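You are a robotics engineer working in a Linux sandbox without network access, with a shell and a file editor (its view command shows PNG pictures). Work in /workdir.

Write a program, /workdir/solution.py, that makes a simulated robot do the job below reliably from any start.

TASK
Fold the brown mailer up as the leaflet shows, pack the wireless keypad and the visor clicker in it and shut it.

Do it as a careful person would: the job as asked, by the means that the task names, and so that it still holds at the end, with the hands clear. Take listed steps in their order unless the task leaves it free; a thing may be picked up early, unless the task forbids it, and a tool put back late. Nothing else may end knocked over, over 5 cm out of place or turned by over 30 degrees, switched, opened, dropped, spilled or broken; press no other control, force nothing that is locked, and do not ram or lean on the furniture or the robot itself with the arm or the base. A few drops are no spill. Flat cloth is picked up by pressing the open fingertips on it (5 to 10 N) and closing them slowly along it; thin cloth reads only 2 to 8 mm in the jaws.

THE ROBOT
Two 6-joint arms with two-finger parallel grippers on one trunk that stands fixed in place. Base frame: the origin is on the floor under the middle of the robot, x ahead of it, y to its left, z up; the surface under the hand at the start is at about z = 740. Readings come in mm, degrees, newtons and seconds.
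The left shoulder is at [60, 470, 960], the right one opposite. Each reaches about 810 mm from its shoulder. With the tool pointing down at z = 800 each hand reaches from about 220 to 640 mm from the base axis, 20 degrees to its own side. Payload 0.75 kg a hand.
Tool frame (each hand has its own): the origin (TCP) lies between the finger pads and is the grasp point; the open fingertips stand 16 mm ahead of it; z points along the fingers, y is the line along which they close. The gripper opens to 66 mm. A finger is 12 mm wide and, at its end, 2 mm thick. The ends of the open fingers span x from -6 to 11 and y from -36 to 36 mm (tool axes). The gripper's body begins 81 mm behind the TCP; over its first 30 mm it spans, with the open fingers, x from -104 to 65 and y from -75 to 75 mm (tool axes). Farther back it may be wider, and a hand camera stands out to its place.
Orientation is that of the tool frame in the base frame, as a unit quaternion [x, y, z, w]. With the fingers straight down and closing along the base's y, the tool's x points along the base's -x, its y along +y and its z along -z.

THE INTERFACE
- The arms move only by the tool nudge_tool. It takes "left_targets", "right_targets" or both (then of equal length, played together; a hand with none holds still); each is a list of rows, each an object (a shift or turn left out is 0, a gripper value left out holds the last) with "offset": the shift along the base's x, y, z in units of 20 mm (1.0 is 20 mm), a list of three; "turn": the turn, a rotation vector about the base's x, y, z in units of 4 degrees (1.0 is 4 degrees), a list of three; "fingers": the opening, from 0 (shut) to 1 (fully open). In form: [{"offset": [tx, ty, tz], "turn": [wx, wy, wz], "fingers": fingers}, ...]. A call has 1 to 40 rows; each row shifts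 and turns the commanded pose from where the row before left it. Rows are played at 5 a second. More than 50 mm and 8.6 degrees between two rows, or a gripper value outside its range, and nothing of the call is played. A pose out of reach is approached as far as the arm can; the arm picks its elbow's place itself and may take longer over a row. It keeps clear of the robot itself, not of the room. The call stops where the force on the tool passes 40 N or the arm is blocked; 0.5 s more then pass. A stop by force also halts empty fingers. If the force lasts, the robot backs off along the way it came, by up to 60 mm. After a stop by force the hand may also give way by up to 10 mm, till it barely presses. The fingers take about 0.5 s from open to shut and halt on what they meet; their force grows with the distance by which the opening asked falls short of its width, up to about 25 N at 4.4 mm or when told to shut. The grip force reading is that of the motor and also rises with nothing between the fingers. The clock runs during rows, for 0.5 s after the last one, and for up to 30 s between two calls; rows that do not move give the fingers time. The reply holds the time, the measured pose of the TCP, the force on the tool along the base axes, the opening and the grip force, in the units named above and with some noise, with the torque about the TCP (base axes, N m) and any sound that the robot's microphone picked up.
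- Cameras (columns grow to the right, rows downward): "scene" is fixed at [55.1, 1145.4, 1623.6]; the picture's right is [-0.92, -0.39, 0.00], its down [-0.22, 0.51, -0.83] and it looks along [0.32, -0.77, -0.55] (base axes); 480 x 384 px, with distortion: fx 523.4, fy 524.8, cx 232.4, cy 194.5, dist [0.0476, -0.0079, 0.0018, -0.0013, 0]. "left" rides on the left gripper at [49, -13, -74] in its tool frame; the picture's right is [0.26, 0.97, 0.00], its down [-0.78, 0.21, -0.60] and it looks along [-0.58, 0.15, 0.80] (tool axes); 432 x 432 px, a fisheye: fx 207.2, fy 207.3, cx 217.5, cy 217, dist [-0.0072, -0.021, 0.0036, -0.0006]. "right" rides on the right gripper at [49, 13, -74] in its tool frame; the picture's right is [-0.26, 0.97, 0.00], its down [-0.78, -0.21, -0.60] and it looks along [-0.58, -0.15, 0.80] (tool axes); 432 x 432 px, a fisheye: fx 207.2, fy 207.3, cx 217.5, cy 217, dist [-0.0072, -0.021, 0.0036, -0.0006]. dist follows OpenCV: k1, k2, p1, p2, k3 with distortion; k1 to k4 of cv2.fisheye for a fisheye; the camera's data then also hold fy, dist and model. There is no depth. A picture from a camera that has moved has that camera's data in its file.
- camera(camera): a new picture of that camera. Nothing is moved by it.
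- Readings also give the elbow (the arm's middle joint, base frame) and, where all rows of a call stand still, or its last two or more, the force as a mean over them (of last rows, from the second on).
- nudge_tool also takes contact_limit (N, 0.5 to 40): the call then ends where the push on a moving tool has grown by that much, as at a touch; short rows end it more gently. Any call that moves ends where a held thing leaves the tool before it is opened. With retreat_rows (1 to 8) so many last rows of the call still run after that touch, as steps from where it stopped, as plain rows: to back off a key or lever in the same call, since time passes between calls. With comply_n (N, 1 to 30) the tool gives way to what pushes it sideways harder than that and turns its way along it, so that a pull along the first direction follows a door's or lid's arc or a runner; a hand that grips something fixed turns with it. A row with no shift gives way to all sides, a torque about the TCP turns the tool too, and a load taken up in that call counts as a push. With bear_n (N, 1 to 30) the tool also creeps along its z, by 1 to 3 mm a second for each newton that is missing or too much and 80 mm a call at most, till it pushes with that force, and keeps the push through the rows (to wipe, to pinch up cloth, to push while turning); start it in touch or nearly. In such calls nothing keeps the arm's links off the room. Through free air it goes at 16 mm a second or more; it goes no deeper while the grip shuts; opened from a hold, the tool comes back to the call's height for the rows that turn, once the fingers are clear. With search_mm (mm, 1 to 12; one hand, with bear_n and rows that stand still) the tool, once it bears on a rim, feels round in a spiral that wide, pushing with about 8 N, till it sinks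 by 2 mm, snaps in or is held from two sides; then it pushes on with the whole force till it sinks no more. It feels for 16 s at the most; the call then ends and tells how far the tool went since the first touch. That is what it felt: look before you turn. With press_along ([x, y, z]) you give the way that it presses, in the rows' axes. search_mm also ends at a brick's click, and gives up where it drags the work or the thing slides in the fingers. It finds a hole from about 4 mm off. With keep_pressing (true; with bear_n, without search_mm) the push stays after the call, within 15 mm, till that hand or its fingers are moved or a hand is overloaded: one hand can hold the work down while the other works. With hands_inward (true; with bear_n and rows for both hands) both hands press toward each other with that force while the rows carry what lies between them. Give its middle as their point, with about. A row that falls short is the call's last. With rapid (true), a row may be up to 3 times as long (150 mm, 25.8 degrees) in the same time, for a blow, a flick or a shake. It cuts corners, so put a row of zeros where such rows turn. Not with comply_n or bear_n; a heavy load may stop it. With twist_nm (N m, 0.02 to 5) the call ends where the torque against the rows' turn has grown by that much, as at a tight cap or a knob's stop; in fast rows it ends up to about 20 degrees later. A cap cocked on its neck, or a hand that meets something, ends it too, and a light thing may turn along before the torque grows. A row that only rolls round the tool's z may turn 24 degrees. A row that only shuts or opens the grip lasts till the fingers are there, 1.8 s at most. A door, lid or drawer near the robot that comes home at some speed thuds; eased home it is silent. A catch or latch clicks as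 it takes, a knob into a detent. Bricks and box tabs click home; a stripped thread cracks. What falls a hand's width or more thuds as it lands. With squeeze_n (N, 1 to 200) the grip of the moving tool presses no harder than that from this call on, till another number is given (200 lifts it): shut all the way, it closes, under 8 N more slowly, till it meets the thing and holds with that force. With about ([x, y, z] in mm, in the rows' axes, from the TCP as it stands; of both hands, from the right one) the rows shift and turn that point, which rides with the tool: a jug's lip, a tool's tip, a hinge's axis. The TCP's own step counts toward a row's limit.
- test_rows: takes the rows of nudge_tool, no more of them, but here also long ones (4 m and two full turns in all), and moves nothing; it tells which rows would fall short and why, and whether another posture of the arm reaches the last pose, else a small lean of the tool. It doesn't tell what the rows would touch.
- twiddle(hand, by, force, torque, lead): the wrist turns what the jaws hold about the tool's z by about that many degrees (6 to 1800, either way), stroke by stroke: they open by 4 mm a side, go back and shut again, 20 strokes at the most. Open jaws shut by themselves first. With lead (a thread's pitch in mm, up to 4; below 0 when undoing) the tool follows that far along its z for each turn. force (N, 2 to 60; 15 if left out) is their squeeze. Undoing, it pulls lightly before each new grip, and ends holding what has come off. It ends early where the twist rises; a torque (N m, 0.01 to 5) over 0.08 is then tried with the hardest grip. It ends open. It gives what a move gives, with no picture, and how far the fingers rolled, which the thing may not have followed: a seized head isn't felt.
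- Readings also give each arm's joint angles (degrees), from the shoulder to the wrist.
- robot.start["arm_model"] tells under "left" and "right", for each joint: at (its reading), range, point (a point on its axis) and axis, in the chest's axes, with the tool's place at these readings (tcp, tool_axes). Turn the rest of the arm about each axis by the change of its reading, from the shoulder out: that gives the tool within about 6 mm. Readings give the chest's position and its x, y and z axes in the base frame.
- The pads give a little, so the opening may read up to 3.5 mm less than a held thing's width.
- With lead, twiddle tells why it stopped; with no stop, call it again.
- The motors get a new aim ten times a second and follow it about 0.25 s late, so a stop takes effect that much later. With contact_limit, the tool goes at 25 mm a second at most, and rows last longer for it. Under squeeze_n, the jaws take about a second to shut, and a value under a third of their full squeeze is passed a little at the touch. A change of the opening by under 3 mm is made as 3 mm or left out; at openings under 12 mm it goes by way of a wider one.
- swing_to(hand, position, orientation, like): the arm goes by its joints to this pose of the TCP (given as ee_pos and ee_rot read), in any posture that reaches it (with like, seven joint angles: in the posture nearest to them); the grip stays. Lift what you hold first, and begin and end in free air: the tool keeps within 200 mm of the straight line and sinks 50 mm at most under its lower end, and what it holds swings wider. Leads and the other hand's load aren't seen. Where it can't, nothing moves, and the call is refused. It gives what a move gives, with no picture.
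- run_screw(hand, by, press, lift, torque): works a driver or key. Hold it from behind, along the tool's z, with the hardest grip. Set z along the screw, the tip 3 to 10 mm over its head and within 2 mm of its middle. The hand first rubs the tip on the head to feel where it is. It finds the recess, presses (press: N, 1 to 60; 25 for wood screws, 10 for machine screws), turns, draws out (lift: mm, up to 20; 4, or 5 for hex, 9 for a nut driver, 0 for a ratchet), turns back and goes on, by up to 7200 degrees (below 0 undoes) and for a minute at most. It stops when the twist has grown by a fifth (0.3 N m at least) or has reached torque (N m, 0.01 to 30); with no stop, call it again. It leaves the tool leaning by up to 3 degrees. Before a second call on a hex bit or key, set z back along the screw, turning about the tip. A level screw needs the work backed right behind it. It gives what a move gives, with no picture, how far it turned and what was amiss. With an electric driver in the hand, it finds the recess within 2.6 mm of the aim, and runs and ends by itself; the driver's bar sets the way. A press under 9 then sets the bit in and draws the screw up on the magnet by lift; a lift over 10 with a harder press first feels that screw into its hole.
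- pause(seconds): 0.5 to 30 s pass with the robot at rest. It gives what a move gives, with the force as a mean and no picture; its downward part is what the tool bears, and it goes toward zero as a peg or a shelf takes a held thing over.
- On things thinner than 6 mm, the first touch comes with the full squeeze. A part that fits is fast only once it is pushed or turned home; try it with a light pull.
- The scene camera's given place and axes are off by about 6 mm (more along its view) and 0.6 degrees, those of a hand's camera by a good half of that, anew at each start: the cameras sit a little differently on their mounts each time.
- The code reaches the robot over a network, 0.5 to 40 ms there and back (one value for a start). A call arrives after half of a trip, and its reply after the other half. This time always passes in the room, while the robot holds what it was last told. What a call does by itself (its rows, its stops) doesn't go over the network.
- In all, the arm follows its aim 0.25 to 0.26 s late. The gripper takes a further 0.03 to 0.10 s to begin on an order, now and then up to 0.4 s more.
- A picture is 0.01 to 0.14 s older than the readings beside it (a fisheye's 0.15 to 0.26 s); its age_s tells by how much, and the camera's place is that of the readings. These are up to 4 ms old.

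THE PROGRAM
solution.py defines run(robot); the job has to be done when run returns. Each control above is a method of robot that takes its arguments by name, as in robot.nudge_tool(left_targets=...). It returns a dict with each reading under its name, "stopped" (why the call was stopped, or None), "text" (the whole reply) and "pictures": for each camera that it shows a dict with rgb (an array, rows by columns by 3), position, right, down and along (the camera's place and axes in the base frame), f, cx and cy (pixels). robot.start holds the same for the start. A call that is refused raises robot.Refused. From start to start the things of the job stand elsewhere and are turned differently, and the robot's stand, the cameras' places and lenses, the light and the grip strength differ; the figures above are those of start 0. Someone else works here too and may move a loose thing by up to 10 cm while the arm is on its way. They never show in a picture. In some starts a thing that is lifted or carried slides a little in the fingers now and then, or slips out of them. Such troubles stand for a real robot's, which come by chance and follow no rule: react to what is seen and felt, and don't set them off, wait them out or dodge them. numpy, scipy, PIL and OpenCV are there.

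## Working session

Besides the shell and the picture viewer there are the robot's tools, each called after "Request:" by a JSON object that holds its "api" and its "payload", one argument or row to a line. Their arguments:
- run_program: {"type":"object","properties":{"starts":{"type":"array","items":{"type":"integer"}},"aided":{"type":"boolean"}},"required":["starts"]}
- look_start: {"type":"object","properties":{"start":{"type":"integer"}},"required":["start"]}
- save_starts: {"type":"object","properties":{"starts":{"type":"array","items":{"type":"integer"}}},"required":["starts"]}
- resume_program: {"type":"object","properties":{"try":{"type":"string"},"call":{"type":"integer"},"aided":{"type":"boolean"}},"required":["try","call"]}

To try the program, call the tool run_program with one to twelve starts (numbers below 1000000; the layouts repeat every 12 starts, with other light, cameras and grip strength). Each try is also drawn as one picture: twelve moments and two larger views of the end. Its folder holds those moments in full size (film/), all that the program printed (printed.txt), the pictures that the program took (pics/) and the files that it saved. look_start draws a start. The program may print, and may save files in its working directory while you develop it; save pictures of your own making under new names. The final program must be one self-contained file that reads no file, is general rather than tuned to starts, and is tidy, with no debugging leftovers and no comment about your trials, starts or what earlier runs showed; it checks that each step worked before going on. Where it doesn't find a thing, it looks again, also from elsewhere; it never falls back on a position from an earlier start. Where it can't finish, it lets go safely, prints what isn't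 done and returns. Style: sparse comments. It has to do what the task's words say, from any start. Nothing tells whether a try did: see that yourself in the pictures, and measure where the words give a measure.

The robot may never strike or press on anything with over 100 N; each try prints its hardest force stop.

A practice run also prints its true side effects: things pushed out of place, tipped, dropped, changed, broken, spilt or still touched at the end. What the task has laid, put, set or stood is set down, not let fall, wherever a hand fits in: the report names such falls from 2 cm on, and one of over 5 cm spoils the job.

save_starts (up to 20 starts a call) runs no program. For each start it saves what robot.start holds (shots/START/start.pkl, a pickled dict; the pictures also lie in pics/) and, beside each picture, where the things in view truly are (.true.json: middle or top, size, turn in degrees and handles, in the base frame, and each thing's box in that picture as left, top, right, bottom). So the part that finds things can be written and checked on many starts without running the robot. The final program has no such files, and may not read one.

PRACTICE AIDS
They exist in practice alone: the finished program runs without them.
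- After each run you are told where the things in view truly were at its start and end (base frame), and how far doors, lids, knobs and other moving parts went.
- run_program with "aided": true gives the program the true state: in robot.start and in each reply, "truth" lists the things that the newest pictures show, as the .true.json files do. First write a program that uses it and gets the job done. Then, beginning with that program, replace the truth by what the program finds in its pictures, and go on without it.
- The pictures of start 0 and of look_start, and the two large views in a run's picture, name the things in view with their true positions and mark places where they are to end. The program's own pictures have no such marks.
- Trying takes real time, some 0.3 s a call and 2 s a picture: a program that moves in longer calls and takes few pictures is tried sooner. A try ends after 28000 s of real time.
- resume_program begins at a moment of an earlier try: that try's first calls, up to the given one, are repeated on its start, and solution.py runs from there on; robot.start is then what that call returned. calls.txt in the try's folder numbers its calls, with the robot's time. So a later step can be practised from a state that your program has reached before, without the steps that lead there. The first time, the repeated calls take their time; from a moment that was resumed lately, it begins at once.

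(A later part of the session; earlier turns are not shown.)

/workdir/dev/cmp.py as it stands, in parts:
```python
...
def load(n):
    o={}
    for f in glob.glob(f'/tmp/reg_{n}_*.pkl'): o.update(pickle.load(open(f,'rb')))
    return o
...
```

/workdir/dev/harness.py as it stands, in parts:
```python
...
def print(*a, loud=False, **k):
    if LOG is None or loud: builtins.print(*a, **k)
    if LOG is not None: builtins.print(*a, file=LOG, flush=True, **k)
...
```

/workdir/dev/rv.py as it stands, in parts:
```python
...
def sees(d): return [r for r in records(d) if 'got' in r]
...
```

```bash
cd /workdir; for s in 108 109 110 111 112 113 114 115 116 117 118 119; do echo "== $s"; sed -n '/MARK 5/,/MARK 6/p' runs/079_start$s/log.txt | grep -E "hold_upright|u5|close|S10|S15|S200|hook z" | cut -c1-190 | head -12; done
```

```text
== 108
  hook z 1.3 in -2.1 up -13.9 3.6
  hook z 1.5 in -3.5 up -16.4 3.6
[495] hold_upright: back=89 Rbe=85 | saw back=89 Lbe=86 0.66  
[511] u5: box=385,-26,-92 back=90 Lbe=80 Rbe=90 Rfe=90 Rinner=48 Router=90 Rtop=99 | r tip [69.5 -5.7 28.1] aim [72.2 -8.  25. ] F [ 3.  -1.9  2.7] w 36.9
[517] close: box=383,-30,-92 back=85 Lbe=72 Lfe=84 Rinner=100 Rtop=80 | r tip [84.4 -7.3 30.4] aim [85.5 -8.  26.2] F [-3.3  1.7  0.4] w 8.7
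== 109
  hook z -0.5 in -1.7 up -13.3 3.6
  hook z -0.7 in -4.8 up -17.0 3.6
[581] hold_upright: box=395,-37,-93 back=91 Lbe=81 Rbe=88 | saw back=91 Lbe=79 0.68 OFF Rinner=29/4 
[585] hold_upright: back=86 Rbe=85 | saw back=86 Lbe=81 0.71 OFF Rinner=30/4 
[599] u5: box=397,-38,-92 back=90 front=87 Lbe=79 Rbe=90 Rfe=89 Rinner=49 Router=89 Rtop=96 | r tip [71.1 -8.6 26.5] aim [72.2 -8.  25. ] F [ 4.3 -2.9  3. ] w 37.4
[603] close: TILT 1 box=397,-39,-93 back=87 Lbe=74 Louter=1 Rfe=90 Rinner=110 Router=90 Rtop=70 | r tip [85.  -8.6 29.1] aim [85.5 -8.  26.2] F [-5.1  3.1 -1.7] w 8.8
[608] S10: Louter=0 Rinner=100 Rtop=80 | r tip [85.5 -9.  23.2] aim [85.  -8.6 20.3] F [ 2.2 -1.3 15.7] w 9.2
== 110
  hook z 0.2 in -1.7 up -15.5 3.6
  hook z -0.2 in -3.5 up -16.4 3.6
[571] hold_upright: box=403,-31,-91 back=91 Lbe=80 Rbe=87 | saw back=90 Lbe=80 0.67 OFF Rinner=23/3 
[575] hold_upright: box=404,-31,-92 back=88 Rbe=85 | saw back=88 Lbe=80 0.66 OFF Rinner=23/3 
[589] u5: box=405,-26,-91 back=84 Lfe=84 Rbe=89 Rfe=89 Rinner=53 Router=88 Rtop=92 | r tip [68.6 -6.8 28.9] aim [72.2 -8.  25. ] F [ 3.  -2.3  2.7] w 38.1
[593] close: TILT 1 box=404,-32,-91 back=83 front=87 Lbe=71 Louter=1 Rbe=90 Rfe=90 Rinner=109 Router=90 Rtop=71 | r tip [85.7 -7.7 28.5] aim [85.5 -8.  26.2] F [-5.4  3.2  0. ] w 8.7
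[598] S10: back=86 Louter=0 Rinner=101 Rtop=80 | r tip [86.2 -8.2 20.1] aim [85.7 -7.7 19.9] F [ 1.3 -0.9 13.7] w 9.2
== 111
  hook z 0.3 in -1.9 up -16.5 3.6
  hook z 0.3 in -5.2 up -20.1 3.6
[531] hold_upright: back=85 Lbe=80 | saw back=86 Lbe=81 0.62  
[544] u5: box=374,-1,-90 back=91 front=88 Lbe=78 Rbe=90 Rfe=89 Rinner=49 Router=89 Rtop=96 | r tip [71.1 -6.  28.3] aim [72.2 -8.  25. ] F [ 5.3 -2.8  3.9] w 37.0
[548] close: box=374,1,-90 front=87 Lbe=81 Louter=1 Rfe=90 Rinner=111 Router=90 Rtop=69 | r tip [81.7 -6.1 30. ] aim [85.5 -8.  26.2] F [-9.9  4.9 -1.4] w 8.5
[553] S10: Lbe=80 Rinner=103 Rtop=77 | r tip [81.5 -4.7 21.5] aim [81.7 -6.1 20.8] F [ 5.4 -2.6 13.1] w 9.2
[559] S15: Rinner=101 Rtop=79 | r tip [81.3 -4.1 19.1] aim [81.7 -6.1 13.9] F [ 2.  -0.6 21.9] w 8.8
[565] S200: Rtop=80 | r tip [81.3 -4.  19.1] aim [81.7 -6.1 13.9] F [ 9.8 -4.9 22.2] w 8.5
== 112
  hook z 1.4 in -0.0 up -14.7 3.6
[522] hold_upright: back=89 Lbe=82 Rbe=86 | saw back=89 Lbe=82 0.65 OFF Rinner=29/6 
[534] u5: box=387,-18,-91 back=86 Lbe=79 Rbe=90 Rfe=90 Rinner=46 Router=90 Rtop=99 | r tip [66.9 -6.  28.5] aim [72.2 -8.  25. ] F [ 3.6 -2.4  3.1] w 37.3
[538] close: box=386,-23,-91 back=84 front=87 Lbe=72 Louter=1 Rinner=110 Rtop=71 | r tip [84.5 -7.3 27.9] aim [85.5 -8.  26.2] F [-8.7  4.9  0. ] w 8.6
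[543] S10: back=87 front=88 Lbe=70 Lfe=83 Louter=0 Rinner=100 Rtop=81 | r tip [84.3 -6.4 19.4] aim [84.5 -7.3 19.5] F [-1.   1.3 13.2] w 9.2
== 113
  hook z 0.9 in -1.5 up -16.1 3.6
  hook z 0.9 in -4.7 up -18.8 3.6
[478] hold_upright: back=92 Lbe=80 Rbe=88 | saw back=92 Lbe=81 0.61  
[482] hold_upright: box=395,-29,-91 back=90 Lbe=79 Rbe=86 | saw back=91 Lbe=79 0.62  
[486] hold_upright: back=87 Lbe=78 Rbe=85 | saw back=88 Lbe=79 0.62  
[502] u5: box=396,-24,-91 back=84 Lbe=77 Lfe=84 Rbe=89 Rfe=89 Rinner=57 Router=89 Rtop=90 | r tip [68.3 -4.8 29.7] aim [72.2 -8.  25. ] F [ 3.4 -2.6  3.1] w 38.4
[506] close: box=394,-31,-90 front=86 Lbe=74 Rbe=90 Rfe=90 Rinner=112 Router=90 Rtop=68 | r tip [84.7 -7.3 27. ] aim [85.5 -8.  26.2] F [-7.7  4.8 -0.1] w 8.7
[511] S10: box=395,-30,-90 back=86 front=87 Lbe=73 Rinner=100 Rtop=80 | r tip [83.5 -5.5 21.1] aim [84.7 -7.3 19. ] F [ 7.4 -4.3 14.1] w 9.5
== 114
  hook z 0.2 in -0.8 up -15.5 3.6
  hook z 0.0 in -2.3 up -14.7 3.6
[506] hold_upright: back=89 Lbe=82 Rbe=86 | saw back=89 Lbe=82 0.66  
[518] u5: box=383,-26,-93 back=88 Lbe=79 Rbe=90 Rfe=90 Rinner=45 Router=90 Rtop=98 | r tip [69.5 -6.8 28. ] aim [72.2 -8.  25. ] F [ 3.7 -2.3  2.9] w 38.0
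[522] close: box=381,-31,-93 back=86 Lbe=70 Louter=1 Rinner=111 Rtop=69 | r tip [86.9 -9.  28.2] aim [85.5 -8.  26.2] F [-5.7  3.1 -1.7] w 8.8
[527] S10: box=381,-30,-93 Rinner=101 Rtop=80 | r tip [86.9 -8.3 26.8] aim [86.9 -9.  19.7] F [ 3.1 -2.2 23. ] w 9.1
== 115
  hook z 1.4 in -1.0 up -14.1 3.6
[528] hold_upright: back=89 Lbe=80 Rbe=85 | saw back=90 Lbe=80 0.66 OFF Rinner=26/7 
[532] hold_upright: box=397,-31,-92 back=87 Lbe=77 Rbe=84 | saw back=88 Lbe=77 0.64 OFF Rinner=26/7 
[549] u5: box=398,-30,-92 back=85 Lbe=76 Rbe=89 Rfe=90 Rinner=50 Router=89 Rtop=94 | r tip [70.5 -6.4 30.3] aim [72.2 -8.  25. ] F [ 0.2 -0.3  0. ] w 37.5
[555] close: TILT 1 box=399,-30,-92 back=83 front=87 Lfe=85 Louter=1 Rbe=90 Rinner=109 Router=90 Rtop=71 | r tip [83.3 -4.8 34.6] aim [85.5 -8.  26.2] F [-0.2  0.3  1.7] w 8.4
[560] S10: back=87 front=88 Rinner=101 Rtop=80 | r tip [83.8 -5.  22.9] aim [83.3 -4.8 23.6] F [ 0.8 -1.  14.4] w 9.2
== 116
  hook z 0.0 in 0.1 up -14.3 3.6
[552] hold_upright: back=86 | saw back=86 Lbe=84 0.62 OFF Rinner=25/4 
[568] u5: box=390,-9,-91 back=85 Lbe=81 Lfe=84 Rbe=90 Rfe=90 Rinner=52 Router=90 Rtop=93 | r tip [69.  -7.3 28.7] aim [72.2 -8.  25. ] F [ 3.1 -2.1  3. ] w 36.1
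[574] close: box=392,-11,-92 back=83 Lbe=79 Ltop=0 Rinner=111 Rtop=69 | r tip [84.1 -5.6 27.3] aim [85.5 -8.  26.2] F [-8.8  5.   1.2] w 8.7
[579] S10: box=391,-12,-92 Rinner=101 Rtop=80 | r tip [85.3 -6.3 13. ] aim [84.1 -5.6 19.2] F [ 0.8 -1.5 10.1] w 9.4
[585] S15: box=392,-12,-92 back=86 front=86 | r tip [84.6 -5.5 12.4] aim [84.1 -5.6 13.1] F [ 0.   0.4 16.2] w 9.0
== 117
  hook z -0.5 in 0.2 up -15.0 3.6
  hook z -0.3 in -3.2 up -17.5 3.6
[519] hold_upright: box=394,-31,-93 back=89 Rbe=85 | saw back=88 Lbe=80 0.72  
[531] u5: box=395,-26,-93 back=85 Lbe=79 Rbe=89 Rfe=90 Rinner=48 Router=89 Rtop=95 | r tip [68.5 -8.  29.8] aim [72.2 -8.  25. ] F [ 2.9 -2.1  2.7] w 37.6
[535] close: box=395,-31,-92 back=84 Lbe=70 Louter=1 Rbe=90 Rinner=112 Router=90 Rtop=68 | r tip [85.9 -6.6 27.7] aim [85.5 -8.  26.2] F [-5.7  3.1  0. ] w 8.6
[540] S10: box=395,-32,-92 back=87 Louter=0 Rinner=100 Rtop=80 | r tip [85.7 -5.6 21. ] aim [85.9 -6.6 19.4] F [-0.9 -0.6 14.2] w 9.2
== 118
  hook z -0.7 in 0.3 up -13.6 3.6
  hook z -0.5 in -3.3 up -18.0 3.6
[653] hold_upright: box=397,-36,-91 back=91 Lbe=79 Rbe=87 | saw back=91 Lbe=78 0.70  
[657] hold_upright: box=398,-36,-91 Lbe=77 | saw back=91 Lbe=76 0.69  
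[661] hold_upright: box=399,-36,-92 back=86 Rbe=85 | saw back=87 Lbe=77 0.67  
[672] u5: box=400,-29,-92 back=79 Rbe=90 Rinner=89 Router=89 Rtop=58 | r tip [68.3 -7.  28.3] aim [72.2 -8.  25. ] F [ 4.1 -2.6  4.1] w 36.1
[676] close: box=398,-33,-91 back=80 Lbe=71 Rfe=90 Rinner=121 Router=90 | r tip [84.3 -7.8 26. ] aim [85.5 -8.  26.2] F [-6.   3.4 -0. ] w 8.5
[681] S10: back=81 Rinner=119 Rtop=61 | r tip [84.7 -7.1 19.7] aim [84.3 -7.8 18.4] F [ 1.2 -0.4 14.3] w 9.1
[687] S15: box=398,-32,-91 back=82 Rinner=118 | r tip [83.2 -6.2 17.9] aim [84.3 -7.8 12.7] F [ 4.4 -1.8 23.9] w 8.8
[693] S200: box=398,-31,-91 | r tip [82.2 -6.7 17.6] aim [84.3 -7.8 12.7] F [ 6.8 -3.2 23.1] w 8.4
[735] hold_upright: box=398,-31,-91 back=88 | saw back=88 Lbe=73 0.66  
[745] u5: box=403,-28,-89 back=92 Lbe=75 Louter=0 Rbe=89 Rinner=116 Rwing=-3 Router=87 Rtop=-13 | r tip [62.4 -3.9 49.1] aim [72.2 -8.  25. ] F [ 9.3 -9.2 25. ] w 58.9
== 119
  hook z 0.9 in -0.7 up -15.8 3.6
  hook z 1.1 in -3.7 up -19.0 3.6
[543] hold_upright: box=380,-45,-89 back=89 Lbe=83 Rbe=86 tuck=0 | saw back=90 Lbe=85 0.68  
[547] hold_upright: box=382,-45,-90 back=90 Lbe=81 | saw back=91 Lbe=90 0.67  
[551] hold_upright: back=85 Rbe=85 | saw back=86 Lbe=83 0.69  
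[563] u5: box=383,-41,-90 back=83 Lwing=4 Rbe=89 Rfe=89 Rinner=67 Router=88 Rtop=81 | r tip [69.5 -6.3 27.4] aim [72.2 -8.  25. ] F [ 3.1 -2.4  2.8] w 38.2
[569] close: box=380,-46,-89 front=88 Lbe=72 Rbe=90 Rfe=90 Rinner=107 Router=90 Rtop=73 | r tip [86.3 -8.8 23.1] aim [85.5 -8.  26.2] F [-5.4  4.3  0. ] w 8.6
[574] S10: Rinner=104 Rtop=77 | r tip [86.4 -8.1 15.2] aim [86.3 -8.8 16.6] F [-0.7  2.  13.1] w 9.4
[580] S15: box=380,-47,-89 Rinner=101 Rtop=79 | r tip [86.7 -8.  13.6] aim [86.3 -8.8 11.8] F [ 6.7 -3.8 22.5] w 9.1
[586] S200: box=380,-46,-89 | r tip [86.3 -8.3 13.3] aim [86.3 -8.8 11.8] F [ 4.3 -3.1 29.1] w 8.6
```

```bash
cd /workdir; cat src/j_look.py; sed -n 1,269p src/d_arms.py
```

```text
# ---------------------------------------------------------- keeping track

SURVEY = np.array([(55, 8, 74, 0, 92, 55), (42, 0, 85, 0, 58, 25), (30, -3, 90, 0, 80, 30), (5, -3, 90, 0, 80, 5)], float)
BLOCKS = {name: Solid((0, -w / 2, w / 2, -l / 2, l / 2), (h, -w / 2, w / 2, -l / 2, l / 2), step=8.0)
          for name, ((w, l, h), _) in ITEMS.items()}


# The shapes in which a wing, a side wall and the lid come to rest.
SHAPES = {"right wing": [{"right wing": 0}, {"right wing": 88}],
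          "right outer": [side_angles(row) for row in ((3, 2, 8), (48, 4, 15), (50, 36, 14), (52, 52, 62), (90, 88, 92))],
          "tuck": [{"lid": lid, "tuck": tuck} for lid, tuck in ((9, 66), (52, 70), (90, 89))]}


def outward(hand, point, tilt, swivel=0.0, roll=0.0):
    """The tool, leaning away from its shoulder."""
    return lean(tilt, heading(point - shoulder(hand)) + swivel * SIDE[hand], roll * SIDE[hand])


def showing_blank(views, place):
    """Those views whose cameras can be located against the flat blank."""
    frames, good = unfold(on_table(*place), {}), []
    for view in views:
        believed = view.T
        count, share = locate_camera(view, frames)
        view.T = believed
        good += [view] * bool(count > 90 and share > 0.6)
    return good


class Watcher(Folder):
    """Finding the things and following the mailer's shape."""

    table, scene, locked = None, None, ()

    def look_round(self, shift):
        H, views = self.hands, []
        for q in SURVEY - (shift, 0, 0, 0, 0, shift):
            H.run({h: H.arc(h, q) for h in HANDS}, 2)
            views += [H.look(h) for h in HANDS]
        return views

    def calibrate_on(self, views, place):
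        place, residual = calibrate(self.hands, showing_blank(views, place), place)
        for view in views:
            view.T = self.hands.camera_pose(view, self.hands[view.camera].error)
        self.M = on_table(*place)
        self.table, leaflet = find_table(views, self.M)
        self.obstacles["leaflet"] = ROUND_LEAFLET, leaflet
        return place, residual

    def survey(self):
        """Finds the blank, the table, the leaflet and the items, and calibrates the arms on the blank."""
        H = self.hands
        for h in HANDS:
            H.swing(h, np.r_[min(H[h].angles[0], 50), SURVEY[-1, 1:5], min(H[h].angles[5], 50)])
        for shift in (0, 8, 25):
            views = self.look_round(shift)
            guesses = sorted(map(guess_blank, views[:6]), reverse=True)
            place = next((place for _, place in guesses if len(showing_blank(views, place)) >= 3), None)
            if place is None:
                continue
            place, _ = self.calibrate_on(views, place)
            for h in HANDS:
                room = self.room(h)
                for q in viewpoints(H[h], self.M, 9, lambda q: room(arm_parts(H[h], q)) > 24):
                    self.travel(h, q, 22)
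                    H.send({h: [H[h].told]}, 1)
                    views.append(H.look(h))
                self.travel(h, PARK, 22)
            place, residual = self.calibrate_on(views, place)
            print('calibrated', place, round(residual, 2), len(views))  # DEV
            if residual < 0.55 and len(showing_blank(views[8:], place)) >= 11:
                for name in ITEMS:
                    self.note(name, find_item(name, views))
                return
        raise Trouble("the flat mailer is not to be seen")

    def note(self, name, place):
        self.obstacles.pop(name, None)
        if place is not None:
            self.obstacles[name] = BLOCKS[name], on_table(*place)
            self.last_seen[name] = on_table(*place)[:3, 3]

    def look_at(self, point):
        """A picture of a point of the table from well above it, or None."""
        for hand in sorted(HANDS, key=lambda h: norm(point - shoulder(h))):
            clearance = self.clearance(hand)
            for far, tilt, swivel in stances((185, 230, 290), (15, 30, 45, 0, 58), (0, 25, -25)):
                q = self.hands[hand].solve(pose(point, outward(hand, point, tilt, swivel)) @ pose((0, 0, -far)), 4)
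                if q is not None and clearance(q) > 24:
                    self.park(OTHER[hand])
                    self.look_from(hand, q)
                    return self.hands.look(hand)
        return None

    def whereabouts(self, name):
        """Where an item lies; if it is lost, it is sought ever farther from where it was last seen."""
        if name not in self.obstacles:
            last = self.last_seen.get(name, self.M[:3, 3])
            points = patch(*last[:2], 840, 140).reshape(-1, 3)
            points = points[(depth_in(self.table, points[:, :2]) > -50) & (norm(points[:, :2], axis=1) < 850)]
            for point in sorted(points, key=lambda point: norm(point - last))[:32]:
                view = self.look_at(point)
                self.note(name, view and find_item(name, [view], point, 130))
                if name in self.obstacles:
                    break
            else:
                raise Trouble(f"the {name} is not to be seen")
        return self.obstacles[name][1]

    def views(self, closely=False):
        """Pictures from where the hands are and from the scene camera; closely, first from above the front."""
        H, views = self.hands, []
        if closely:
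            self.look_from(self.worker, self.lookout(self.worker, 1))
            views.append(H.look(self.worker))
            self.park(self.worker)
        views += [H.look(h) for h in HANDS]
        if self.scene is not None:
            views.append(H.look("scene"))
            views[-1].T = self.scene
        things = list(self.obstacles.values()) + [(BLOCKS[name], self.M @ place) for name, place in self.contents.items()]
        for view in views:
            weigh(view, self.table, things, self.M[:3, 3])
        return views

    def state(self, shape=()):
        angles = {**self.angles, **self.mirrored(dict(shape))}
        return np.array([*self.M[:2, 3], heading(self.M[:, 0])] + [angles.get(name, 0.0) for name in CREASES])

    def see_blank(self):
        """Finds the flat blank anew, and the scene camera's place by it."""
        self.scene, flat = None, np.zeros(len(CREASES))
        views, spread = self.views(), np.r_[10, 10, 5, flat + 0.1]
        fits = [fit_mailer(views, [self.state()], spread)]
        if fits[0][1] < 0.6:
            fits += [fit_mailer(views, [np.r_[guess_blank(view)[1], flat]], spread) for view in views]
        x, share = max(fits, key=lambda fit: fit[1])
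        if share < 0.4:
            raise Trouble("the flat mailer is not to be seen")
        self.M = on_table(*x[:3])
        scene = self.hands.look("scene")
        count, share = locate_camera(scene, self.frames(), 12)
        self.scene = scene.T if count > 120 and share > 0.55 else None
        print('blank', self.M[:2, 3], round(heading(self.M[:, 0]), 1), 'scene', count, round(share, 2))  # DEV

    def see(self, *free, closely=False, unsure=False, parked=True):
        """Measures the mailer's place and its creases; the free ones may be far from where they are expected."""
        self.park(*[h for h in HANDS if parked and not self.hands[h].push.any()])
        priors = [self.state()] + [self.state(shape) for name in free if unsure for shape in SHAPES.get(name, ())]
        doubt = 35.0 if unsure and len(priors) == 1 else 18.0
        fixed = [name for name in CREASES if name.split()[0] in self.locked and "wing" not in name] + ["back", "front"] * bool(self.locked)
        views, creases = self.views(closely), np.array([0.3 if name in fixed else doubt if self.named(name) in free else 3.0 for name in CREASES])
        x, share = fit_mailer(views, priors, np.r_[5, 5, 2.5, creases])
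        for spread in (np.r_[18, 18, 8, creases], np.r_[5, 5, 2.5, 2 * creases + 6], np.r_[45, 45, 16, creases]):
            if share < 0.55:
                x, share = max((x, share), fit_mailer(views, priors, spread), key=lambda fit: fit[1])
        self.share = share  # DEV
        if share < 0.3:
            raise Trouble("the mailer is not to be seen")
        self.M, self.angles = on_table(*x[:3]), dict(zip(CREASES, x[3:]))

    def astray(self, target, mm=12.0, degrees=3.5):
        miss = inv(target) @ self.M
        return norm(miss[:2, 3]) > mm or abs(heading(miss[:, 0])) > degrees


# ---------------------------------------------------------------- the arms

STIFFNESS = np.array([2.8, 3.9, 5, 3, 3, 3])  # N m per degree
LAG = np.array([[-0.22, -0.1, -0.55, -0.05, -0.35, -0.25], [0.06, 0.8, 0.0, 0.2, 0.2, 0.15]])  # degrees, each way
SAG = np.array([[0, 0.29, 0, 0.8, 0, 0], [0, 0.13, 0, 0.42, 0, 0]])  # degrees per N m of weight, each way


class Arm:
    """One arm: its calibration, the pose that it is told and the lag of its joints."""

    SPREAD = np.array([3, 3, 3, 4, 4, 4, 8, 8, 6, 3.5, 3.5, 8, 0.35, 0.35, 0.35])

    def __init__(self, hand, reply):
        self.hand = hand
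        self.error = np.zeros(15)  # joint zeros, shift of the foot, camera mount
        self.lag = LAG.copy()
        self.way = np.zeros(6)
        self.push = np.zeros(3)  # the force that the fingertips are to exert
        self.opening = 66.0
        self.load = []  # what it carries: solids with their poses in the tool's frame
        self.holding = False  # whether it is keeping the mailer down
        self.lost = False  # whether a stop has left the commanded pose in doubt
        self.update(reply)
        self.told = self.read
        self.goal = self.q

    def update(self, reply):
        h = self.hand
        self.read = pose(reply[h + "_ee_pos"], Rotation.from_quat(reply[h + "_ee_rot"]).as_matrix())
        self.angles = np.delete(np.array(reply[h + "_joint angles"], float), 2)
        self.width = reply[h + "_grip_width"]
        self.force = np.array(reply.get(h + "_mean force", reply[h + "_ft_force"]), float)

    def corrected(self, read, angles, error):
        nominal, true = forward(self.hand, angles), forward(self.hand, angles + error[:6])
        return pose(read[:3, 3] + (true - nominal)[:3, 3] + error[6:9], true[:3, :3] @ nominal[:3, :3].T @ read[:3, :3])

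    @property
    def T(self):
        return self.corrected(self.read, self.angles, self.error)

    @property
    def q(self):
        found = self.postures(self.T)
        return min(found, key=lambda q: np.abs(q - self.angles).sum()) if found else self.angles

    @property
    def target(self):
        return self.pose_at(self.goal)

    def pose_at(self, q):
        return shifted(forward(self.hand, q + self.error[:6]), self.error[6:9])

    def postures(self, T):
        return [q - self.error[:6] for q in postures(self.hand, shifted(T, -self.error[6:9]))]

    def solve(self, T, margin=2.0):
        """The joint readings for a true pose, with the wrist bent down and clear of its singularity."""
        for q in self.postures(T)[:1]:
            if q[4] > 8 + margin and np.all(q > Q_LOW + margin) and np.all(q < Q_HIGH - margin):
                return q
        return None

    def stiffness(self):
        """Newtons per millimetre at the fingertips."""
        T, points, axes = chain(self.hand, self.goal)
        levers = np.cross(axes, at(T, TIP) - points)
        return inv(np.radians(levers.T / STIFFNESS) @ levers / 1000 + 0.3 * np.eye(3))

    def lead(self, q, way):
        T, points, axes = chain(self.hand, q)
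        masses = ((0.9, 1, points[1:3].mean(0)), (0.8, 2, points[3]), (0.2, 3, points[4]), (0.8, 5, at(T, (0, 0, -110))))
        weight = sum(9.81e-3 * kg * np.cross(points - p, axes)[:, 2] * (np.arange(6) <= last) for kg, last, p in masses)
        lag = self.lag + SAG * weight
        load = np.cross(axes, at(T, TIP) - points) @ self.push / 1000 / STIFFNESS
        told = q + load + np.where(way == 0, lag.mean(0), np.where(way < 0, lag[0], lag[1]))
        return forward(self.hand, np.clip(told, Q_LOW + 0.5, Q_HIGH - 0.5))


def rows_between(A, B):
    return int(max(norm(B[:3, 3] - A[:3, 3]) / 48, norm(turn_of(B @ inv(A))) / 8.3)) + 1


class Hands:
    """Moves both arms in true coordinates."""

    def __init__(self, robot):
        self.robot, self.reply, self.clicks = robot, robot.start, 0
        self.arms = {h: Arm(h, robot.start) for h in HANDS}

    def __getitem__(self, hand):
        return self.arms[hand]

    def take(self, reply):
        self.reply = reply
        self.clicks += reply["text"].count("click")
        for arm in self.arms.values():
            arm.update(reply)

    def swing(self, hand, q):
        arm = self[hand]
        T = arm.lead(q, np.zeros(6))
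        try:
            self.take(self.robot.swing_to(hand=hand, position=T[:3, 3].tolist(), like=np.insert(q, 2, 0).tolist(),
                                          orientation=Rotation.from_matrix(T[:3, :3]).as_quat().tolist()))
        except self.robot.Refused:
            return False
        arm.told, arm.goal, arm.way, arm.lost = T, q, np.zeros(6), False
        return True

    def send(self, told, still=0, openings=(), **options):
        """Plays lists of commanded poses, going on where card slipping off a finger has ended a call."""
        first, count = 0, max(map(len, told.values()))
        for _ in range(8):
            rows, owners, now = {h: [] for h in told}, [], {h: self[h].told for h in told}
            for i in range(first, count):
                to = {h: path[min(i, len(path) - 1)] for h, path in told.items()}
                n = max(rows_between(now[h], to[h]) for h in told)
                for h in told:
                    self[h].opening = float(openings[h][i]) if h in openings else self[h].opening
                    rows[h] += n * [{"offset": ((to[h] - now[h])[:3, 3] / (20 * n)).tolist(),
                                     "turn": (turn_of(to[h] @ inv(now[h])) / (4 * n)).tolist(),
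                                     "fingers": self[h].opening / 66}]
                now, owners = to, owners + n * [i]
            ended = self.play({h: rows[h] + still * [{"fingers": self[h].opening / 66}] for h in told}, options)
            if ended is None:
                for h in told:
                    self[h].told = now[h]
                return self.ease()
            first = owners[min(ended, len(owners) - 1)]
        raise Trouble("the hands keep being stopped")

    def play(self, rows, options):
        """Returns the number of the row in which the rows ended early, if they did."""
        for i in range(0, max(map(len, rows.values())), 40):
            before = {h: self[h].read for h in HANDS}
            self.take(self.robot.nudge_tool(**{h + "_targets": r[i:i + 40] for h, r in rows.items()}, **options))
            if "out of reach" in self.reply["text"] or self.reply["stopped"] and "left the tool" not in self.reply["text"]:
                self.lose_track()
            if self.reply["stopped"]:
                for h in HANDS:
                    self.take_up(h, None if h in rows else before[h])
                row = re.search(r"in row (\d+)", self.reply["text"])
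                return i + (int(row[1]) - 1 if row else 39)
        return None

    def take_up(self, hand, before):
        """A stop sets both commanded poses to the measured ones; an idle hand is put back as it was."""
        arm = self[hand]
        arm.lost = True
        if before is None:
            push, arm.push = arm.push, np.zeros(3)
            arm.told, arm.push = arm.lead(arm.q, np.zeros(6)), push
        elif arm.push.any():
            step = {"offset": ((arm.told - before)[:3, 3] / 60).tolist(), "turn": (turn_of(arm.told @ inv(before)) / 12).tolist()}
            self.take(self.robot.nudge_tool(**{hand + "_targets": 3 * [step]}))

    def lose_track(self):
        for arm in self.arms.values():
            arm.goal, arm.way, arm.push, arm.holding, arm.lost = arm.q, np.zeros(6), np.zeros(3), False, True
            arm.told = arm.lead(arm.goal, arm.way)
        raise Trouble("a hand is blocked")

    def ease(self):
        """A press grows as it lasts; this keeps a holding hand's well under the force that stops the robot."""
        for h, arm in self.arms.items():
            if arm.holding and norm(arm.force) > 31 and arm.push[2] < -9:
                arm.push = arm.push + min(norm(arm.force) - 27, 8) / 1.3 * UP
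                self.send({h: [arm.lead(arm.goal, arm.way)]})

    def wait(self, seconds):
        for _ in range(int(np.ceil(seconds / 4))):
            self.take(self.robot.pause(seconds=min(seconds, 4)))
            if self.reply["stopped"]:
                self.lose_track()
            self.ease()

    def run(self, paths, still=0, pushes=(), **options):
        """Follows lists of joint readings, leading each joint by its friction. Pushes are forces along the way."""
        told = {}
        for h, path in paths.items():
            arm, told[h] = self[h], []
            last = arm.goal
            for i, q in enumerate(path):
                arm.push = pushes[h][i] if h in pushes else arm.push
                moved = np.abs(q - last) > 0.08
                arm.way = np.where(moved, np.sign(q - last), arm.way)
                last = np.where(moved, q, last)
                told[h].append(arm.lead(q, arm.way))
            arm.goal = path[-1]
        self.send(told, still, **options)

    def joint_path(self, hand, poses):
        path = [self[hand].solve(T, 0.5) for T in poses]
        if any(q is None for q in path):
            raise Trouble(f"the {hand} arm cannot reach")
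        return path

    def line(self, hand, T, step=15.0, start=None):
        A = self[hand].target if start is None else start
        n = int(max(norm((T - A)[:3, 3]) / step, norm(turn_of(T @ inv(A))) / min(6.0, step))) + 1
        return [between(A, T, (i + 1) / n) for i in range(n)]

    def follow(self, hand, poses, still=0, **options):
        self.run({hand: self.joint_path(hand, poses)}, still, **options)

    def move(self, hand, T, step=15.0, still=0, **options):
        self.follow(hand, self.line(hand, T, step), still, **options)

    def arc(self, hand, q, start=None):
        start = self[hand].goal if start is None else start
        n = int(np.max(np.abs(q - start) * (1.8, 1.8, 1.8, 1, 1, 1)) / 7) + 1
        return [start + (q - start) * (i + 1) / n for i in range(n)]

    def miss(self, hand):
        return norm(at(self[hand].T, TIP) - at(self[hand].target, TIP))

    def settle(self, hand, within=1.0, tries=5):
        """Works the friction out of a hand that is in free air."""
        arm = self[hand]
        for _ in range(tries):
            if norm(arm.force) > 25:
                raise Trouble(f"the {hand} hand meets something")
            if self.miss(hand) < within or norm(arm.force) > 19:
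                break
            miss = arm.goal - arm.q
            for j in np.flatnonzero(arm.way):
                k = int(arm.way[j] > 0)
                arm.lag[k, j] += np.clip(0.8 * miss[j], -0.7, 0.7) * (j not in (3, 5))
            arm.lag = np.clip(arm.lag, LAG - 1.2, LAG + 1.2)
            arm.way = np.where(np.abs(miss) > (0.05, 0.06, 0.07, 0.3, 0.15, 0.5), np.sign(miss), 0)
            self.send({hand: [arm.lead(arm.goal, arm.way)]}, 1)
        arm.way = np.zeros(6)
        self.send({hand: [arm.lead(arm.goal, arm.way)]})

    def touch(self, hand, way=-UP, most=16):
        """Creeps on till the fingertips are held back. Returns whether they were."""
        arm, start = self[hand], self[hand].target
        for step in range(2, most + 1, 2):
            self.follow(hand, [shifted(start, step * way)])
            if (at(arm.target, TIP) - at(arm.T, TIP)) @ way > 2.8:
                return True
        return False

    def press(self, hand, newtons, holding=False):
        """Bears down where the hand is now."""
        arm = self[hand]
        arm.goal, arm.way, arm.push, arm.holding = arm.q, np.array([0, np.sign(newtons), 0, 0, 0, 0]), -newtons * UP, holding
        self.send({hand: [between(arm.told, arm.lead(arm.goal, arm.way), t) for t in (0.5, 1)]}, 1)

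    def grip(self, hand, opening, **options):
        self[hand].opening = opening
        self.send({hand: [self[hand].told]}, 3, **options)
        return self[hand].width

    def look(self, camera):
        view = View(self.robot.camera(camera=camera)["pictures"][camera])
        view.camera = camera
        if camera in HANDS:
            arm = self[camera]
            view.read, view.angles = arm.read, arm.angles
            view.T = self.camera_pose(view, arm.error)
        return view

    def camera_pose(self, view, error):
        tool = self[view.camera].corrected(view.read, view.angles, error)
        return tool @ inv(view.read) @ view.given @ small(error[9:])
```

```bash
cd /workdir; cat dev/cu.py; for r in 074 073 072 071 070; do ls -d runs/${r}_* 2>/dev/null | wc -l; done; ls runs | cut -c1-3 | uniq -c | awk '$1>=6' | tail -8
```

```text
import sys,glob,re,pickle
for run in sys.argv[1].split(','):
  for d in sorted(glob.glob(f'/workdir/runs/{int(run):03d}_start*'),key=lambda d:int(d.split('start')[-1])):
    try: f=open(d+'/sees.pkl','rb')
    except: continue
    out=[]
    while True:
        try: r=pickle.load(f)
        except EOFError: break
        if r['tag'] in ('hooked','raise_side','curl','curl_side','u5','close','S10','S15','S200'):
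            h=r['worker'];a=r['stale']
            s=','.join(f"{a.get(h+' '+k,0):.0f}" for k in (('outer','top','inner') if r['tag'] in ('curl','hooked') else ('top','inner')))
            if r['tag'] in('hooked','raise_side') and (not out or out[-1][0] not in 'hr'): out.append('\n   '+h[0].upper())
            out.append(f"{r['tag'].replace('curl_side','rest').replace('raise_side','rs')}:{s}"+(f"b{a['back']:.0f}" if r['tag']=='close' else ''))
    print(d.split('/')[-1][-3:],' '.join(out).replace('\n   ','',1))
12
1
12
1
1
     12 053
     12 055
     12 066
     12 072
     12 074
      6 076
     12 079
```

```bash
cd /workdir; cat > dev/hu.py <<'E'
import sys,glob,re,pickle
for run in sys.argv[1].split(','):
  for d in sorted(glob.glob(f'/workdir/runs/{int(run):03d}_start*'),key=lambda d:int(d.split('start')[-1])):
    try: f=open(d+'/sees.pkl','rb')
    except: continue
    out=[];on=False
    while True:
        try: r=pickle.load(f)
        except EOFError: break
        if r['worker']!='right': continue
        a=r['stale']
        if r['tag'] in ('hold_upright','u5','close','S10','S15','S200'):
            out.append(f"{r['tag'][:4]}:b{a['back']:.0f}"+(f",e{a.get('left back ear',0):.0f}" if r['tag'] in('hold_upright','u5') else '')+(f",t{a.get('right top',0):.0f}" if r['tag']!='hold_upright' else ''))
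    print(d.split('/')[-1], ' '.join(out[:9]))
E
python3 dev/hu.py 66,72,74,76
```

```text
066_start72 u5:b91,e84,t79 clos:b91,t82 clos:b91,t70
066_start73 u5:b86,e74,t99 clos:b85,t93 clos:b84,t90
066_start74 u5:b86,e79,t98 clos:b86,t98 clos:b83,t78
066_start75 u5:b91,e82,t80 clos:b91,t77 clos:b91,t74
066_start76 u5:b91,e82,t98 clos:b91,t98 clos:b91,t82
066_start77 u5:b91,e81,t99 clos:b89,t98 clos:b87,t71
066_start78 u5:b91,e82,t85 clos:b91,t90 clos:b91,t69 u5:b86,e69,t27 clos:b86,t27 clos:b86,t27
066_start79 u5:b86,e78,t98 clos:b84,t89 clos:b84,t84
066_start80 u5:b86,e79,t99 clos:b85,t93 clos:b84,t82
066_start81 u5:b89,e77,t99 clos:b84,t88 clos:b82,t69
066_start82 u5:b86,e79,t98 clos:b86,t96 clos:b83,t74
066_start83 u5:b91,e85,t78 clos:b91,t78 clos:b91,t69
072_start84 u5:b90,e83,t98 clos:b88,t82
072_start85 u5:b86,e80,t98 clos:b82,t69 S10:b83,t72 S15:b83,t80
072_start86 u5:b85,e79,t94 clos:b84,t67 S10:b87,t80
072_start87 u5:b92,e81,t28 clos:b92,t33
072_start88 u5:b85,e79,t93 clos:b83,t73 S10:b87,t80
072_start89 u5:b85,e80,t96 clos:b86,t70 S10:b87,t80
072_start90 u5:b85,e76,t92 clos:b84,t69 S10:b87,t81
072_start91 u5:b81,e79,t69 clos:b82,t65 S10:b82,t66 S15:b82,t67
072_start92 u5:b86,e82,t99 clos:b83,t70 S10:b87,t80
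072_start93 
072_start94 u5:b85,e76,t92 clos:b84,t68 S10:b87,t80
072_start95 u5:b89,e82,t99 clos:b86,t70 S10:b87,t80
074_start96 u5:b90,e83,t98 clos:b85,t70 S10:b87,t80
074_start97 u5:b86,e80,t96 clos:b84,t76 clos:b84,t69 S10:b86,t80
074_start98 u5:b84,e80,t91 clos:b83,t70 S10:b83,t78 S15:b85,t80
074_start99 u5:b84,e77,t89 clos:b82,t66 S10:b83,t74 S15:b83,t77 S200:b83,t77 clos:b88,t78 S10:b87,t80
074_start100 u5:b86,e80,t98 clos:b85,t70 S10:b86,t80
074_start101 u5:b84,e77,t92 clos:b82,t68 S10:b83,t76 S15:b83,t80
074_start102 u5:b84,e80,t90 clos:b84,t69 S10:b86,t80
074_start103 u5:b83,e79,t72 clos:b82,t67 S10:b82,t69 S15:b82,t70 S200:b82,t70
074_start104 u5:b84,e80,t91 clos:b84,t67 S10:b87,t80
074_start105 u5:b84,e79,t91 clos:b82,t69 S10:b83,t78 S15:b85,t80
074_start106 u5:b84,e81,t91 clos:b83,t73 S10:b83,t80
074_start107 u5:b84,e78,t91 clos:b83,t70 S10:b83,t77 S15:b85,t80
076_start100 
076_start101 
076_start102 
076_start103 
076_start105 
076_start106 
```

```bash
cd /workdir; for s in 108 109 111 112 113 114 115 116 117 119; do echo "== $s"; sed -n '/MARK 10/,$p' runs/079_start$s/log.txt | grep -vE "MARK|tuck grip|trace|handed|pressed" | sed 's/| [lr] tip.*//' | cut -c1-170 ; done
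```

```text
== 108
[836] hold_box: back=90 | saw lid=2 Lwing=-2 0.65  
[844] wing: back=89 Lwing=149 lid=-4 
[855] wing: box=335,-5,-89 front=90 Lwing=89 lid=-2 | saw Lwing=89 lid=1 0.70  
  choose left ((0, 0), 25, 14, 193) 5.3
[873] hold_box: box=335,-6,-89 lid=-1 | saw lid=2 tuck=-1 0.62  
  [882] ODD the left wrist leant on something, up to 8 N
[884] twisted: box=336,-7,-90 back=90 lid=1 tuck=115 
  [887] ODD the left wrist leant on something, up to 6 N
[894] tuck: lid=2 tuck=67 | saw lid=5 tuck=62 0.67  
[901] wing: back=89 lid=-3 Rwing=145 tuck=64 
[912] wing: lid=-1 Rwing=87 | saw Rwing=88 lid=1 0.70  
[919] shut: box=334,-7,-90 | saw lid=1 tuck=63 0.77  
[946] check_wings: box=330,-7,-91 back=91 lid=40 Rwing=88 tuck=118 | saw lid=39 tuck=117 0.63  FIT [-3.5  1.1] -0.4
[954] shut: box=333,-5,-91 lid=70 tuck=113 
[985] shut: box=333,-7,-91 | saw lid=88 tuck=86 0.83  
done, t 1734 cpu 105 stops 2 retries 0
== 109
[1007] hold_box: box=389,-34,-90 | saw lid=4 Lwing=-0 0.69  
[1019] wing: back=89 Lwing=143 lid=-4 
[1030] wing: front=90 Lwing=86 lid=-2 | saw Lwing=86 lid=2 0.73  
  choose left ((0, 0), 25, 14, 193) 4.5
[1052] hold_box:  | saw lid=2 tuck=-0 0.76  
  [1063] ODD the left wrist leant on something, up to 5 N
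[1065] twisted: lid=0 tuck=115 
  [1068] ODD the left wrist leant on something, up to 5 N
[1075] tuck: box=390,-34,-90 tuck=68 | saw lid=3 tuck=64 0.80  
[1082] wing: lid=-4 Rwing=148 tuck=63 
[1093] wing: lid=-1 Rwing=87 | saw Rwing=86 lid=1 0.79  
[1100] shut:  | saw lid=1 tuck=60 0.80  
  choose left (-35, 63, -18, -45) 3.4
  [1131] ODD stopped in row 2 (right hand): the held thing left the tool; the commanded pose is now the measured one
[1138] check_wings: box=389,-35,-90 back=91 Lwing=88 lid=40 Rwing=88 tuck=116 | saw lid=44 tuck=102 0.73 OFF tuck=102/116 
[1147] shut: box=396,-37,-91 lid=69 tuck=104 
[1180] shut: Rwing=89 | saw lid=91 tuck=86 0.81  
done, t 1891 cpu 113 stops 1 retries 1
== 111
[919] hold_box:  | saw lid=2 Lwing=1 0.66  
[930] wing: back=89 Lwing=151 lid=-4 
[941] wing: front=90 Lwing=91 lid=-2 | saw Lwing=90 lid=2 0.69  
[964] hold_box: box=340,-26,-89 lid=-1 | saw lid=1 tuck=-1 0.76  
[975] twisted: lid=0 tuck=117 
[985] tuck: box=341,-26,-89 Lwing=90 Rtop=92 tuck=69 | saw lid=2 tuck=65 0.78  
[993] wing: lid=-4 Rwing=149 
[1004] wing: lid=-1 Rwing=90 | saw Rwing=89 lid=1 0.79  
[1011] shut:  | saw lid=1 tuck=67 0.78  
[1045] check_wings: box=338,-27,-89 back=91 lid=42 tuck=116 | saw lid=46 tuck=112 0.63  
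[1054] shut: box=344,-25,-88 lid=71 tuck=109 
[1085] shut: box=341,-25,-89 | saw lid=91 tuck=86 0.79  
done, t 1820 cpu 100 stops 2 retries 1
== 112
[874] hold_box:  | saw lid=2 Lwing=-1 0.79  
[884] wing: back=89 Lwing=147 lid=-4 
[895] wing: front=90 Lwing=88 lid=-2 | saw Lwing=88 lid=0 0.79  
  choose left ((0, 0), 25, 14, 193) 3.6
[915] hold_box: box=330,-4,-88 lid=-1 | saw lid=3 tuck=-3 0.59  
  [923] ODD the left wrist leant on something, up to 6 N
[925] twisted: back=90 lid=1 tuck=115 
[935] tuck: Rtop=92 tuck=67 | saw lid=4 tuck=62 0.64  
[944] wing: back=89 lid=-3 Rwing=147 tuck=64 
[955] wing: lid=-1 Rwing=89 | saw Rwing=90 lid=0 0.66  
[963] shut:  | saw lid=0 tuck=63 0.86  
  [990] ODD stopped in row 2 (left hand): the held thing left the tool; the commanded pose is now the measured one
[997] check_wings: box=329,-4,-88 back=91 lid=44 tuck=113 | saw lid=43 tuck=112 0.57 OFF Louter=82/90 
[1005] shut: box=332,-2,-89 lid=70 tuck=107 
[1039] shut: box=329,-3,-89 | saw lid=91 tuck=85 0.85 OFF Louter=82/90 
done, t 1747 cpu 105 stops 4 retries 0
== 113
[942] hold_box: box=343,-5,-90 | saw lid=0 Lwing=-2 0.71  
[952] wing: back=89 Lwing=149 lid=-4 
[963] wing: front=90 Lwing=89 lid=-2 | saw Lwing=90 lid=-1 0.72  
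[984] hold_box: box=343,-6,-90 lid=-1 | saw lid=0 tuck=1 0.64  
[996] twisted: lid=0 tuck=116 
[1006] tuck: tuck=69 | saw lid=1 tuck=66 0.71  
[1013] wing: lid=-3 Rwing=146 Rtop=92 
[1024] wing: lid=-1 Rwing=88 tuck=68 | saw Rwing=94 lid=-1 0.66 OFF Rwing=94/88 
[1031] shut:  | saw lid=-1 tuck=66 0.73 OFF Rwing=93/88 
[1060] check_wings: back=91 lid=43 tuck=112 | saw lid=41 tuck=111 0.57 OFF Rwing=82/88 Lwing=94/89 
[1068] shut: box=345,-5,-90 lid=71 tuck=107 
[1100] shut:  | saw lid=91 tuck=89 0.79 OFF Rwing=82/89 Lwing=94/89 
done, t 1873 cpu 120 stops 1 retries 1
== 114
[859] hold_box:  | saw lid=3 Lwing=-1 0.72  
[867] wing: box=331,-8,-91 Lwing=149 lid=-4 
[878] wing: front=90 Lwing=90 lid=-2 | saw Lwing=91 lid=1 0.76  
[900] hold_box: box=331,-9,-91 lid=-1 | saw lid=2 tuck=-1 0.66  
[912] twisted: box=331,-8,-91 lid=0 tuck=115 
[922] tuck: tuck=68 | saw lid=4 tuck=62 0.69  
[930] wing: lid=-4 Rwing=147 
[941] wing: Lwing=89 lid=-1 Rwing=88 | saw Rwing=90 lid=1 0.70  
[948] shut:  | saw lid=1 tuck=64 0.79  
[985] check_wings: box=327,-7,-91 back=91 lid=43 tuck=119 | saw lid=43 tuck=119 0.53  
[993] shut: box=332,-6,-91 lid=70 tuck=110 
[1023] shut:  | saw lid=90 tuck=85 0.82  
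done, t 1733 cpu 104 stops 1 retries 0
== 115
[925] hold_box: box=337,-3,-88 | saw lid=1 Lwing=1 0.69  
[934] wing: back=89 Lwing=149 lid=-4 
[945] wing: front=90 Lwing=90 lid=-2 Rinner=88 | saw Lwing=91 lid=0 0.74  
  choose left ((0, 0), 25, 14, 193) 4.5
[966] hold_box: Lwing=89 lid=-1 | saw lid=1 tuck=-1 0.67  
[980] twisted: lid=1 tuck=114 
[990] tuck: back=90 lid=0 tuck=68 | saw lid=2 tuck=65 0.74  
[998] wing: back=89 lid=-4 Rwing=146 tuck=64 
[1009] wing: lid=-1 Rwing=87 | saw Rwing=91 lid=0 0.74  
[1016] shut:  | saw lid=-0 tuck=60 0.79  
[1054] check_wings: box=335,-2,-88 back=91 lid=43 Rwing=88 tuck=114 | saw lid=46 tuck=111 0.75  
[1062] shut: box=339,-1,-88 lid=71 Rwing=89 tuck=107 
[1095] shut: lid=92 | saw lid=94 tuck=88 0.77  
done, t 1870 cpu 115 stops 3 retries 0
== 116
[925] hold_box:  | saw lid=1 Lwing=-1 0.66  
[936] wing: back=89 Lwing=150 lid=-4 
[947] wing: front=90 Lwing=90 lid=-2 | saw Lwing=92 lid=0 0.68  
[969] hold_box:  | saw lid=1 tuck=-3 0.74  
[983] twisted: lid=0 tuck=116 
[993] tuck: back=90 lid=1 tuck=67 | saw lid=3 tuck=66 0.77  
[1004] wing: back=89 lid=-3 Rwing=146 
[1015] wing: lid=-1 Rwing=88 | saw Rwing=123 lid=0 0.75 OFF Rwing=123/88 
[1022] shut: box=338,-4,-91 | saw lid=1 tuck=64 0.70 OFF Rwing=123/88 
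[1059] check_wings: box=337,-4,-91 back=91 lid=44 tuck=113 | saw lid=48 tuck=111 0.67 OFF Rwing=123/88 
[1067] shut: box=339,-4,-91 lid=70 tuck=111 
[1098] shut:  | saw lid=94 tuck=84 0.81 OFF Rwing=123/89 
done, t 1852 cpu 102 stops 1 retries 0
== 117
[897] hold_box:  | saw lid=3 Lwing=-3 0.70  
[905] wing: back=89 Lwing=145 lid=-4 
[916] wing: Lwing=87 lid=-2 | saw Lwing=88 lid=1 0.68  
  choose left ((0, 0), 25, 14, 193) 4.3
[938] hold_box: front=90 | saw lid=2 tuck=-1 0.59  
  [947] ODD the left wrist leant on something, up to 8 N
[949] twisted: box=340,-7,-91 back=90 lid=2 tuck=114 
  [952] ODD the left wrist leant on something, up to 6 N
[959] tuck: tuck=67 | saw lid=5 tuck=61 0.62 OFF tuck=61/67 
[966] wing: back=89 lid=-3 Rwing=144 tuck=65 
[977] wing: lid=-1 Rwing=86 | saw Rwing=84 lid=2 0.65  
[985] shut:  | saw lid=1 tuck=64 0.76  
[1023] check_wings: box=339,-6,-91 back=91 Lwing=88 lid=43 Rwing=88 tuck=113 | saw lid=41 tuck=113 0.56  
[1031] shut: box=343,-5,-91 lid=71 Rinner=87 tuck=108 
[1062] shut:  | saw lid=88 tuck=86 0.83  
done, t 1785 cpu 104 stops 2 retries 0
== 119
  choose right ((0, 0), -1, 90, 180) 3.7
[910] hold_box:  | saw lid=3 Lwing=3 0.70  
  choose left (-20, 0, -30) 6.7
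[919] wing: back=89 Lwing=151 lid=-4 
[930] wing: box=318,-34,-91 front=90 Lwing=91 lid=-2 | saw Lwing=91 lid=1 0.69  
[951] hold_box: box=319,-35,-91 lid=-1 | saw lid=2 tuck=-1 0.73  
[962] twisted: box=319,-34,-91 lid=0 tuck=116 
[972] tuck: lid=1 tuck=68 | saw lid=4 tuck=63 0.81  
[979] wing: lid=-3 Rinner=88 Rwing=149 
[990] wing: Rwing=90 | saw Rwing=90 lid=1 0.80  
[997] shut: box=319,-33,-91 Lwing=90 lid=-1 | saw lid=1 tuck=63 0.81  
  choose left (-45, 55, -30, -45) 3.7
  [1030] ODD stopped in row 2 (right hand): the held thing left the tool; the commanded pose is now the measured one
[1036] check_wings: box=318,-35,-90 back=91 lid=44 tuck=120 | saw lid=47 tuck=115 0.72  
[1044] shut: box=321,-35,-91 lid=70 tuck=110 
[1078] shut: box=319,-37,-91 | saw lid=93 tuck=86 0.82  
done, t 1862 cpu 119 stops 5 retries 0
```

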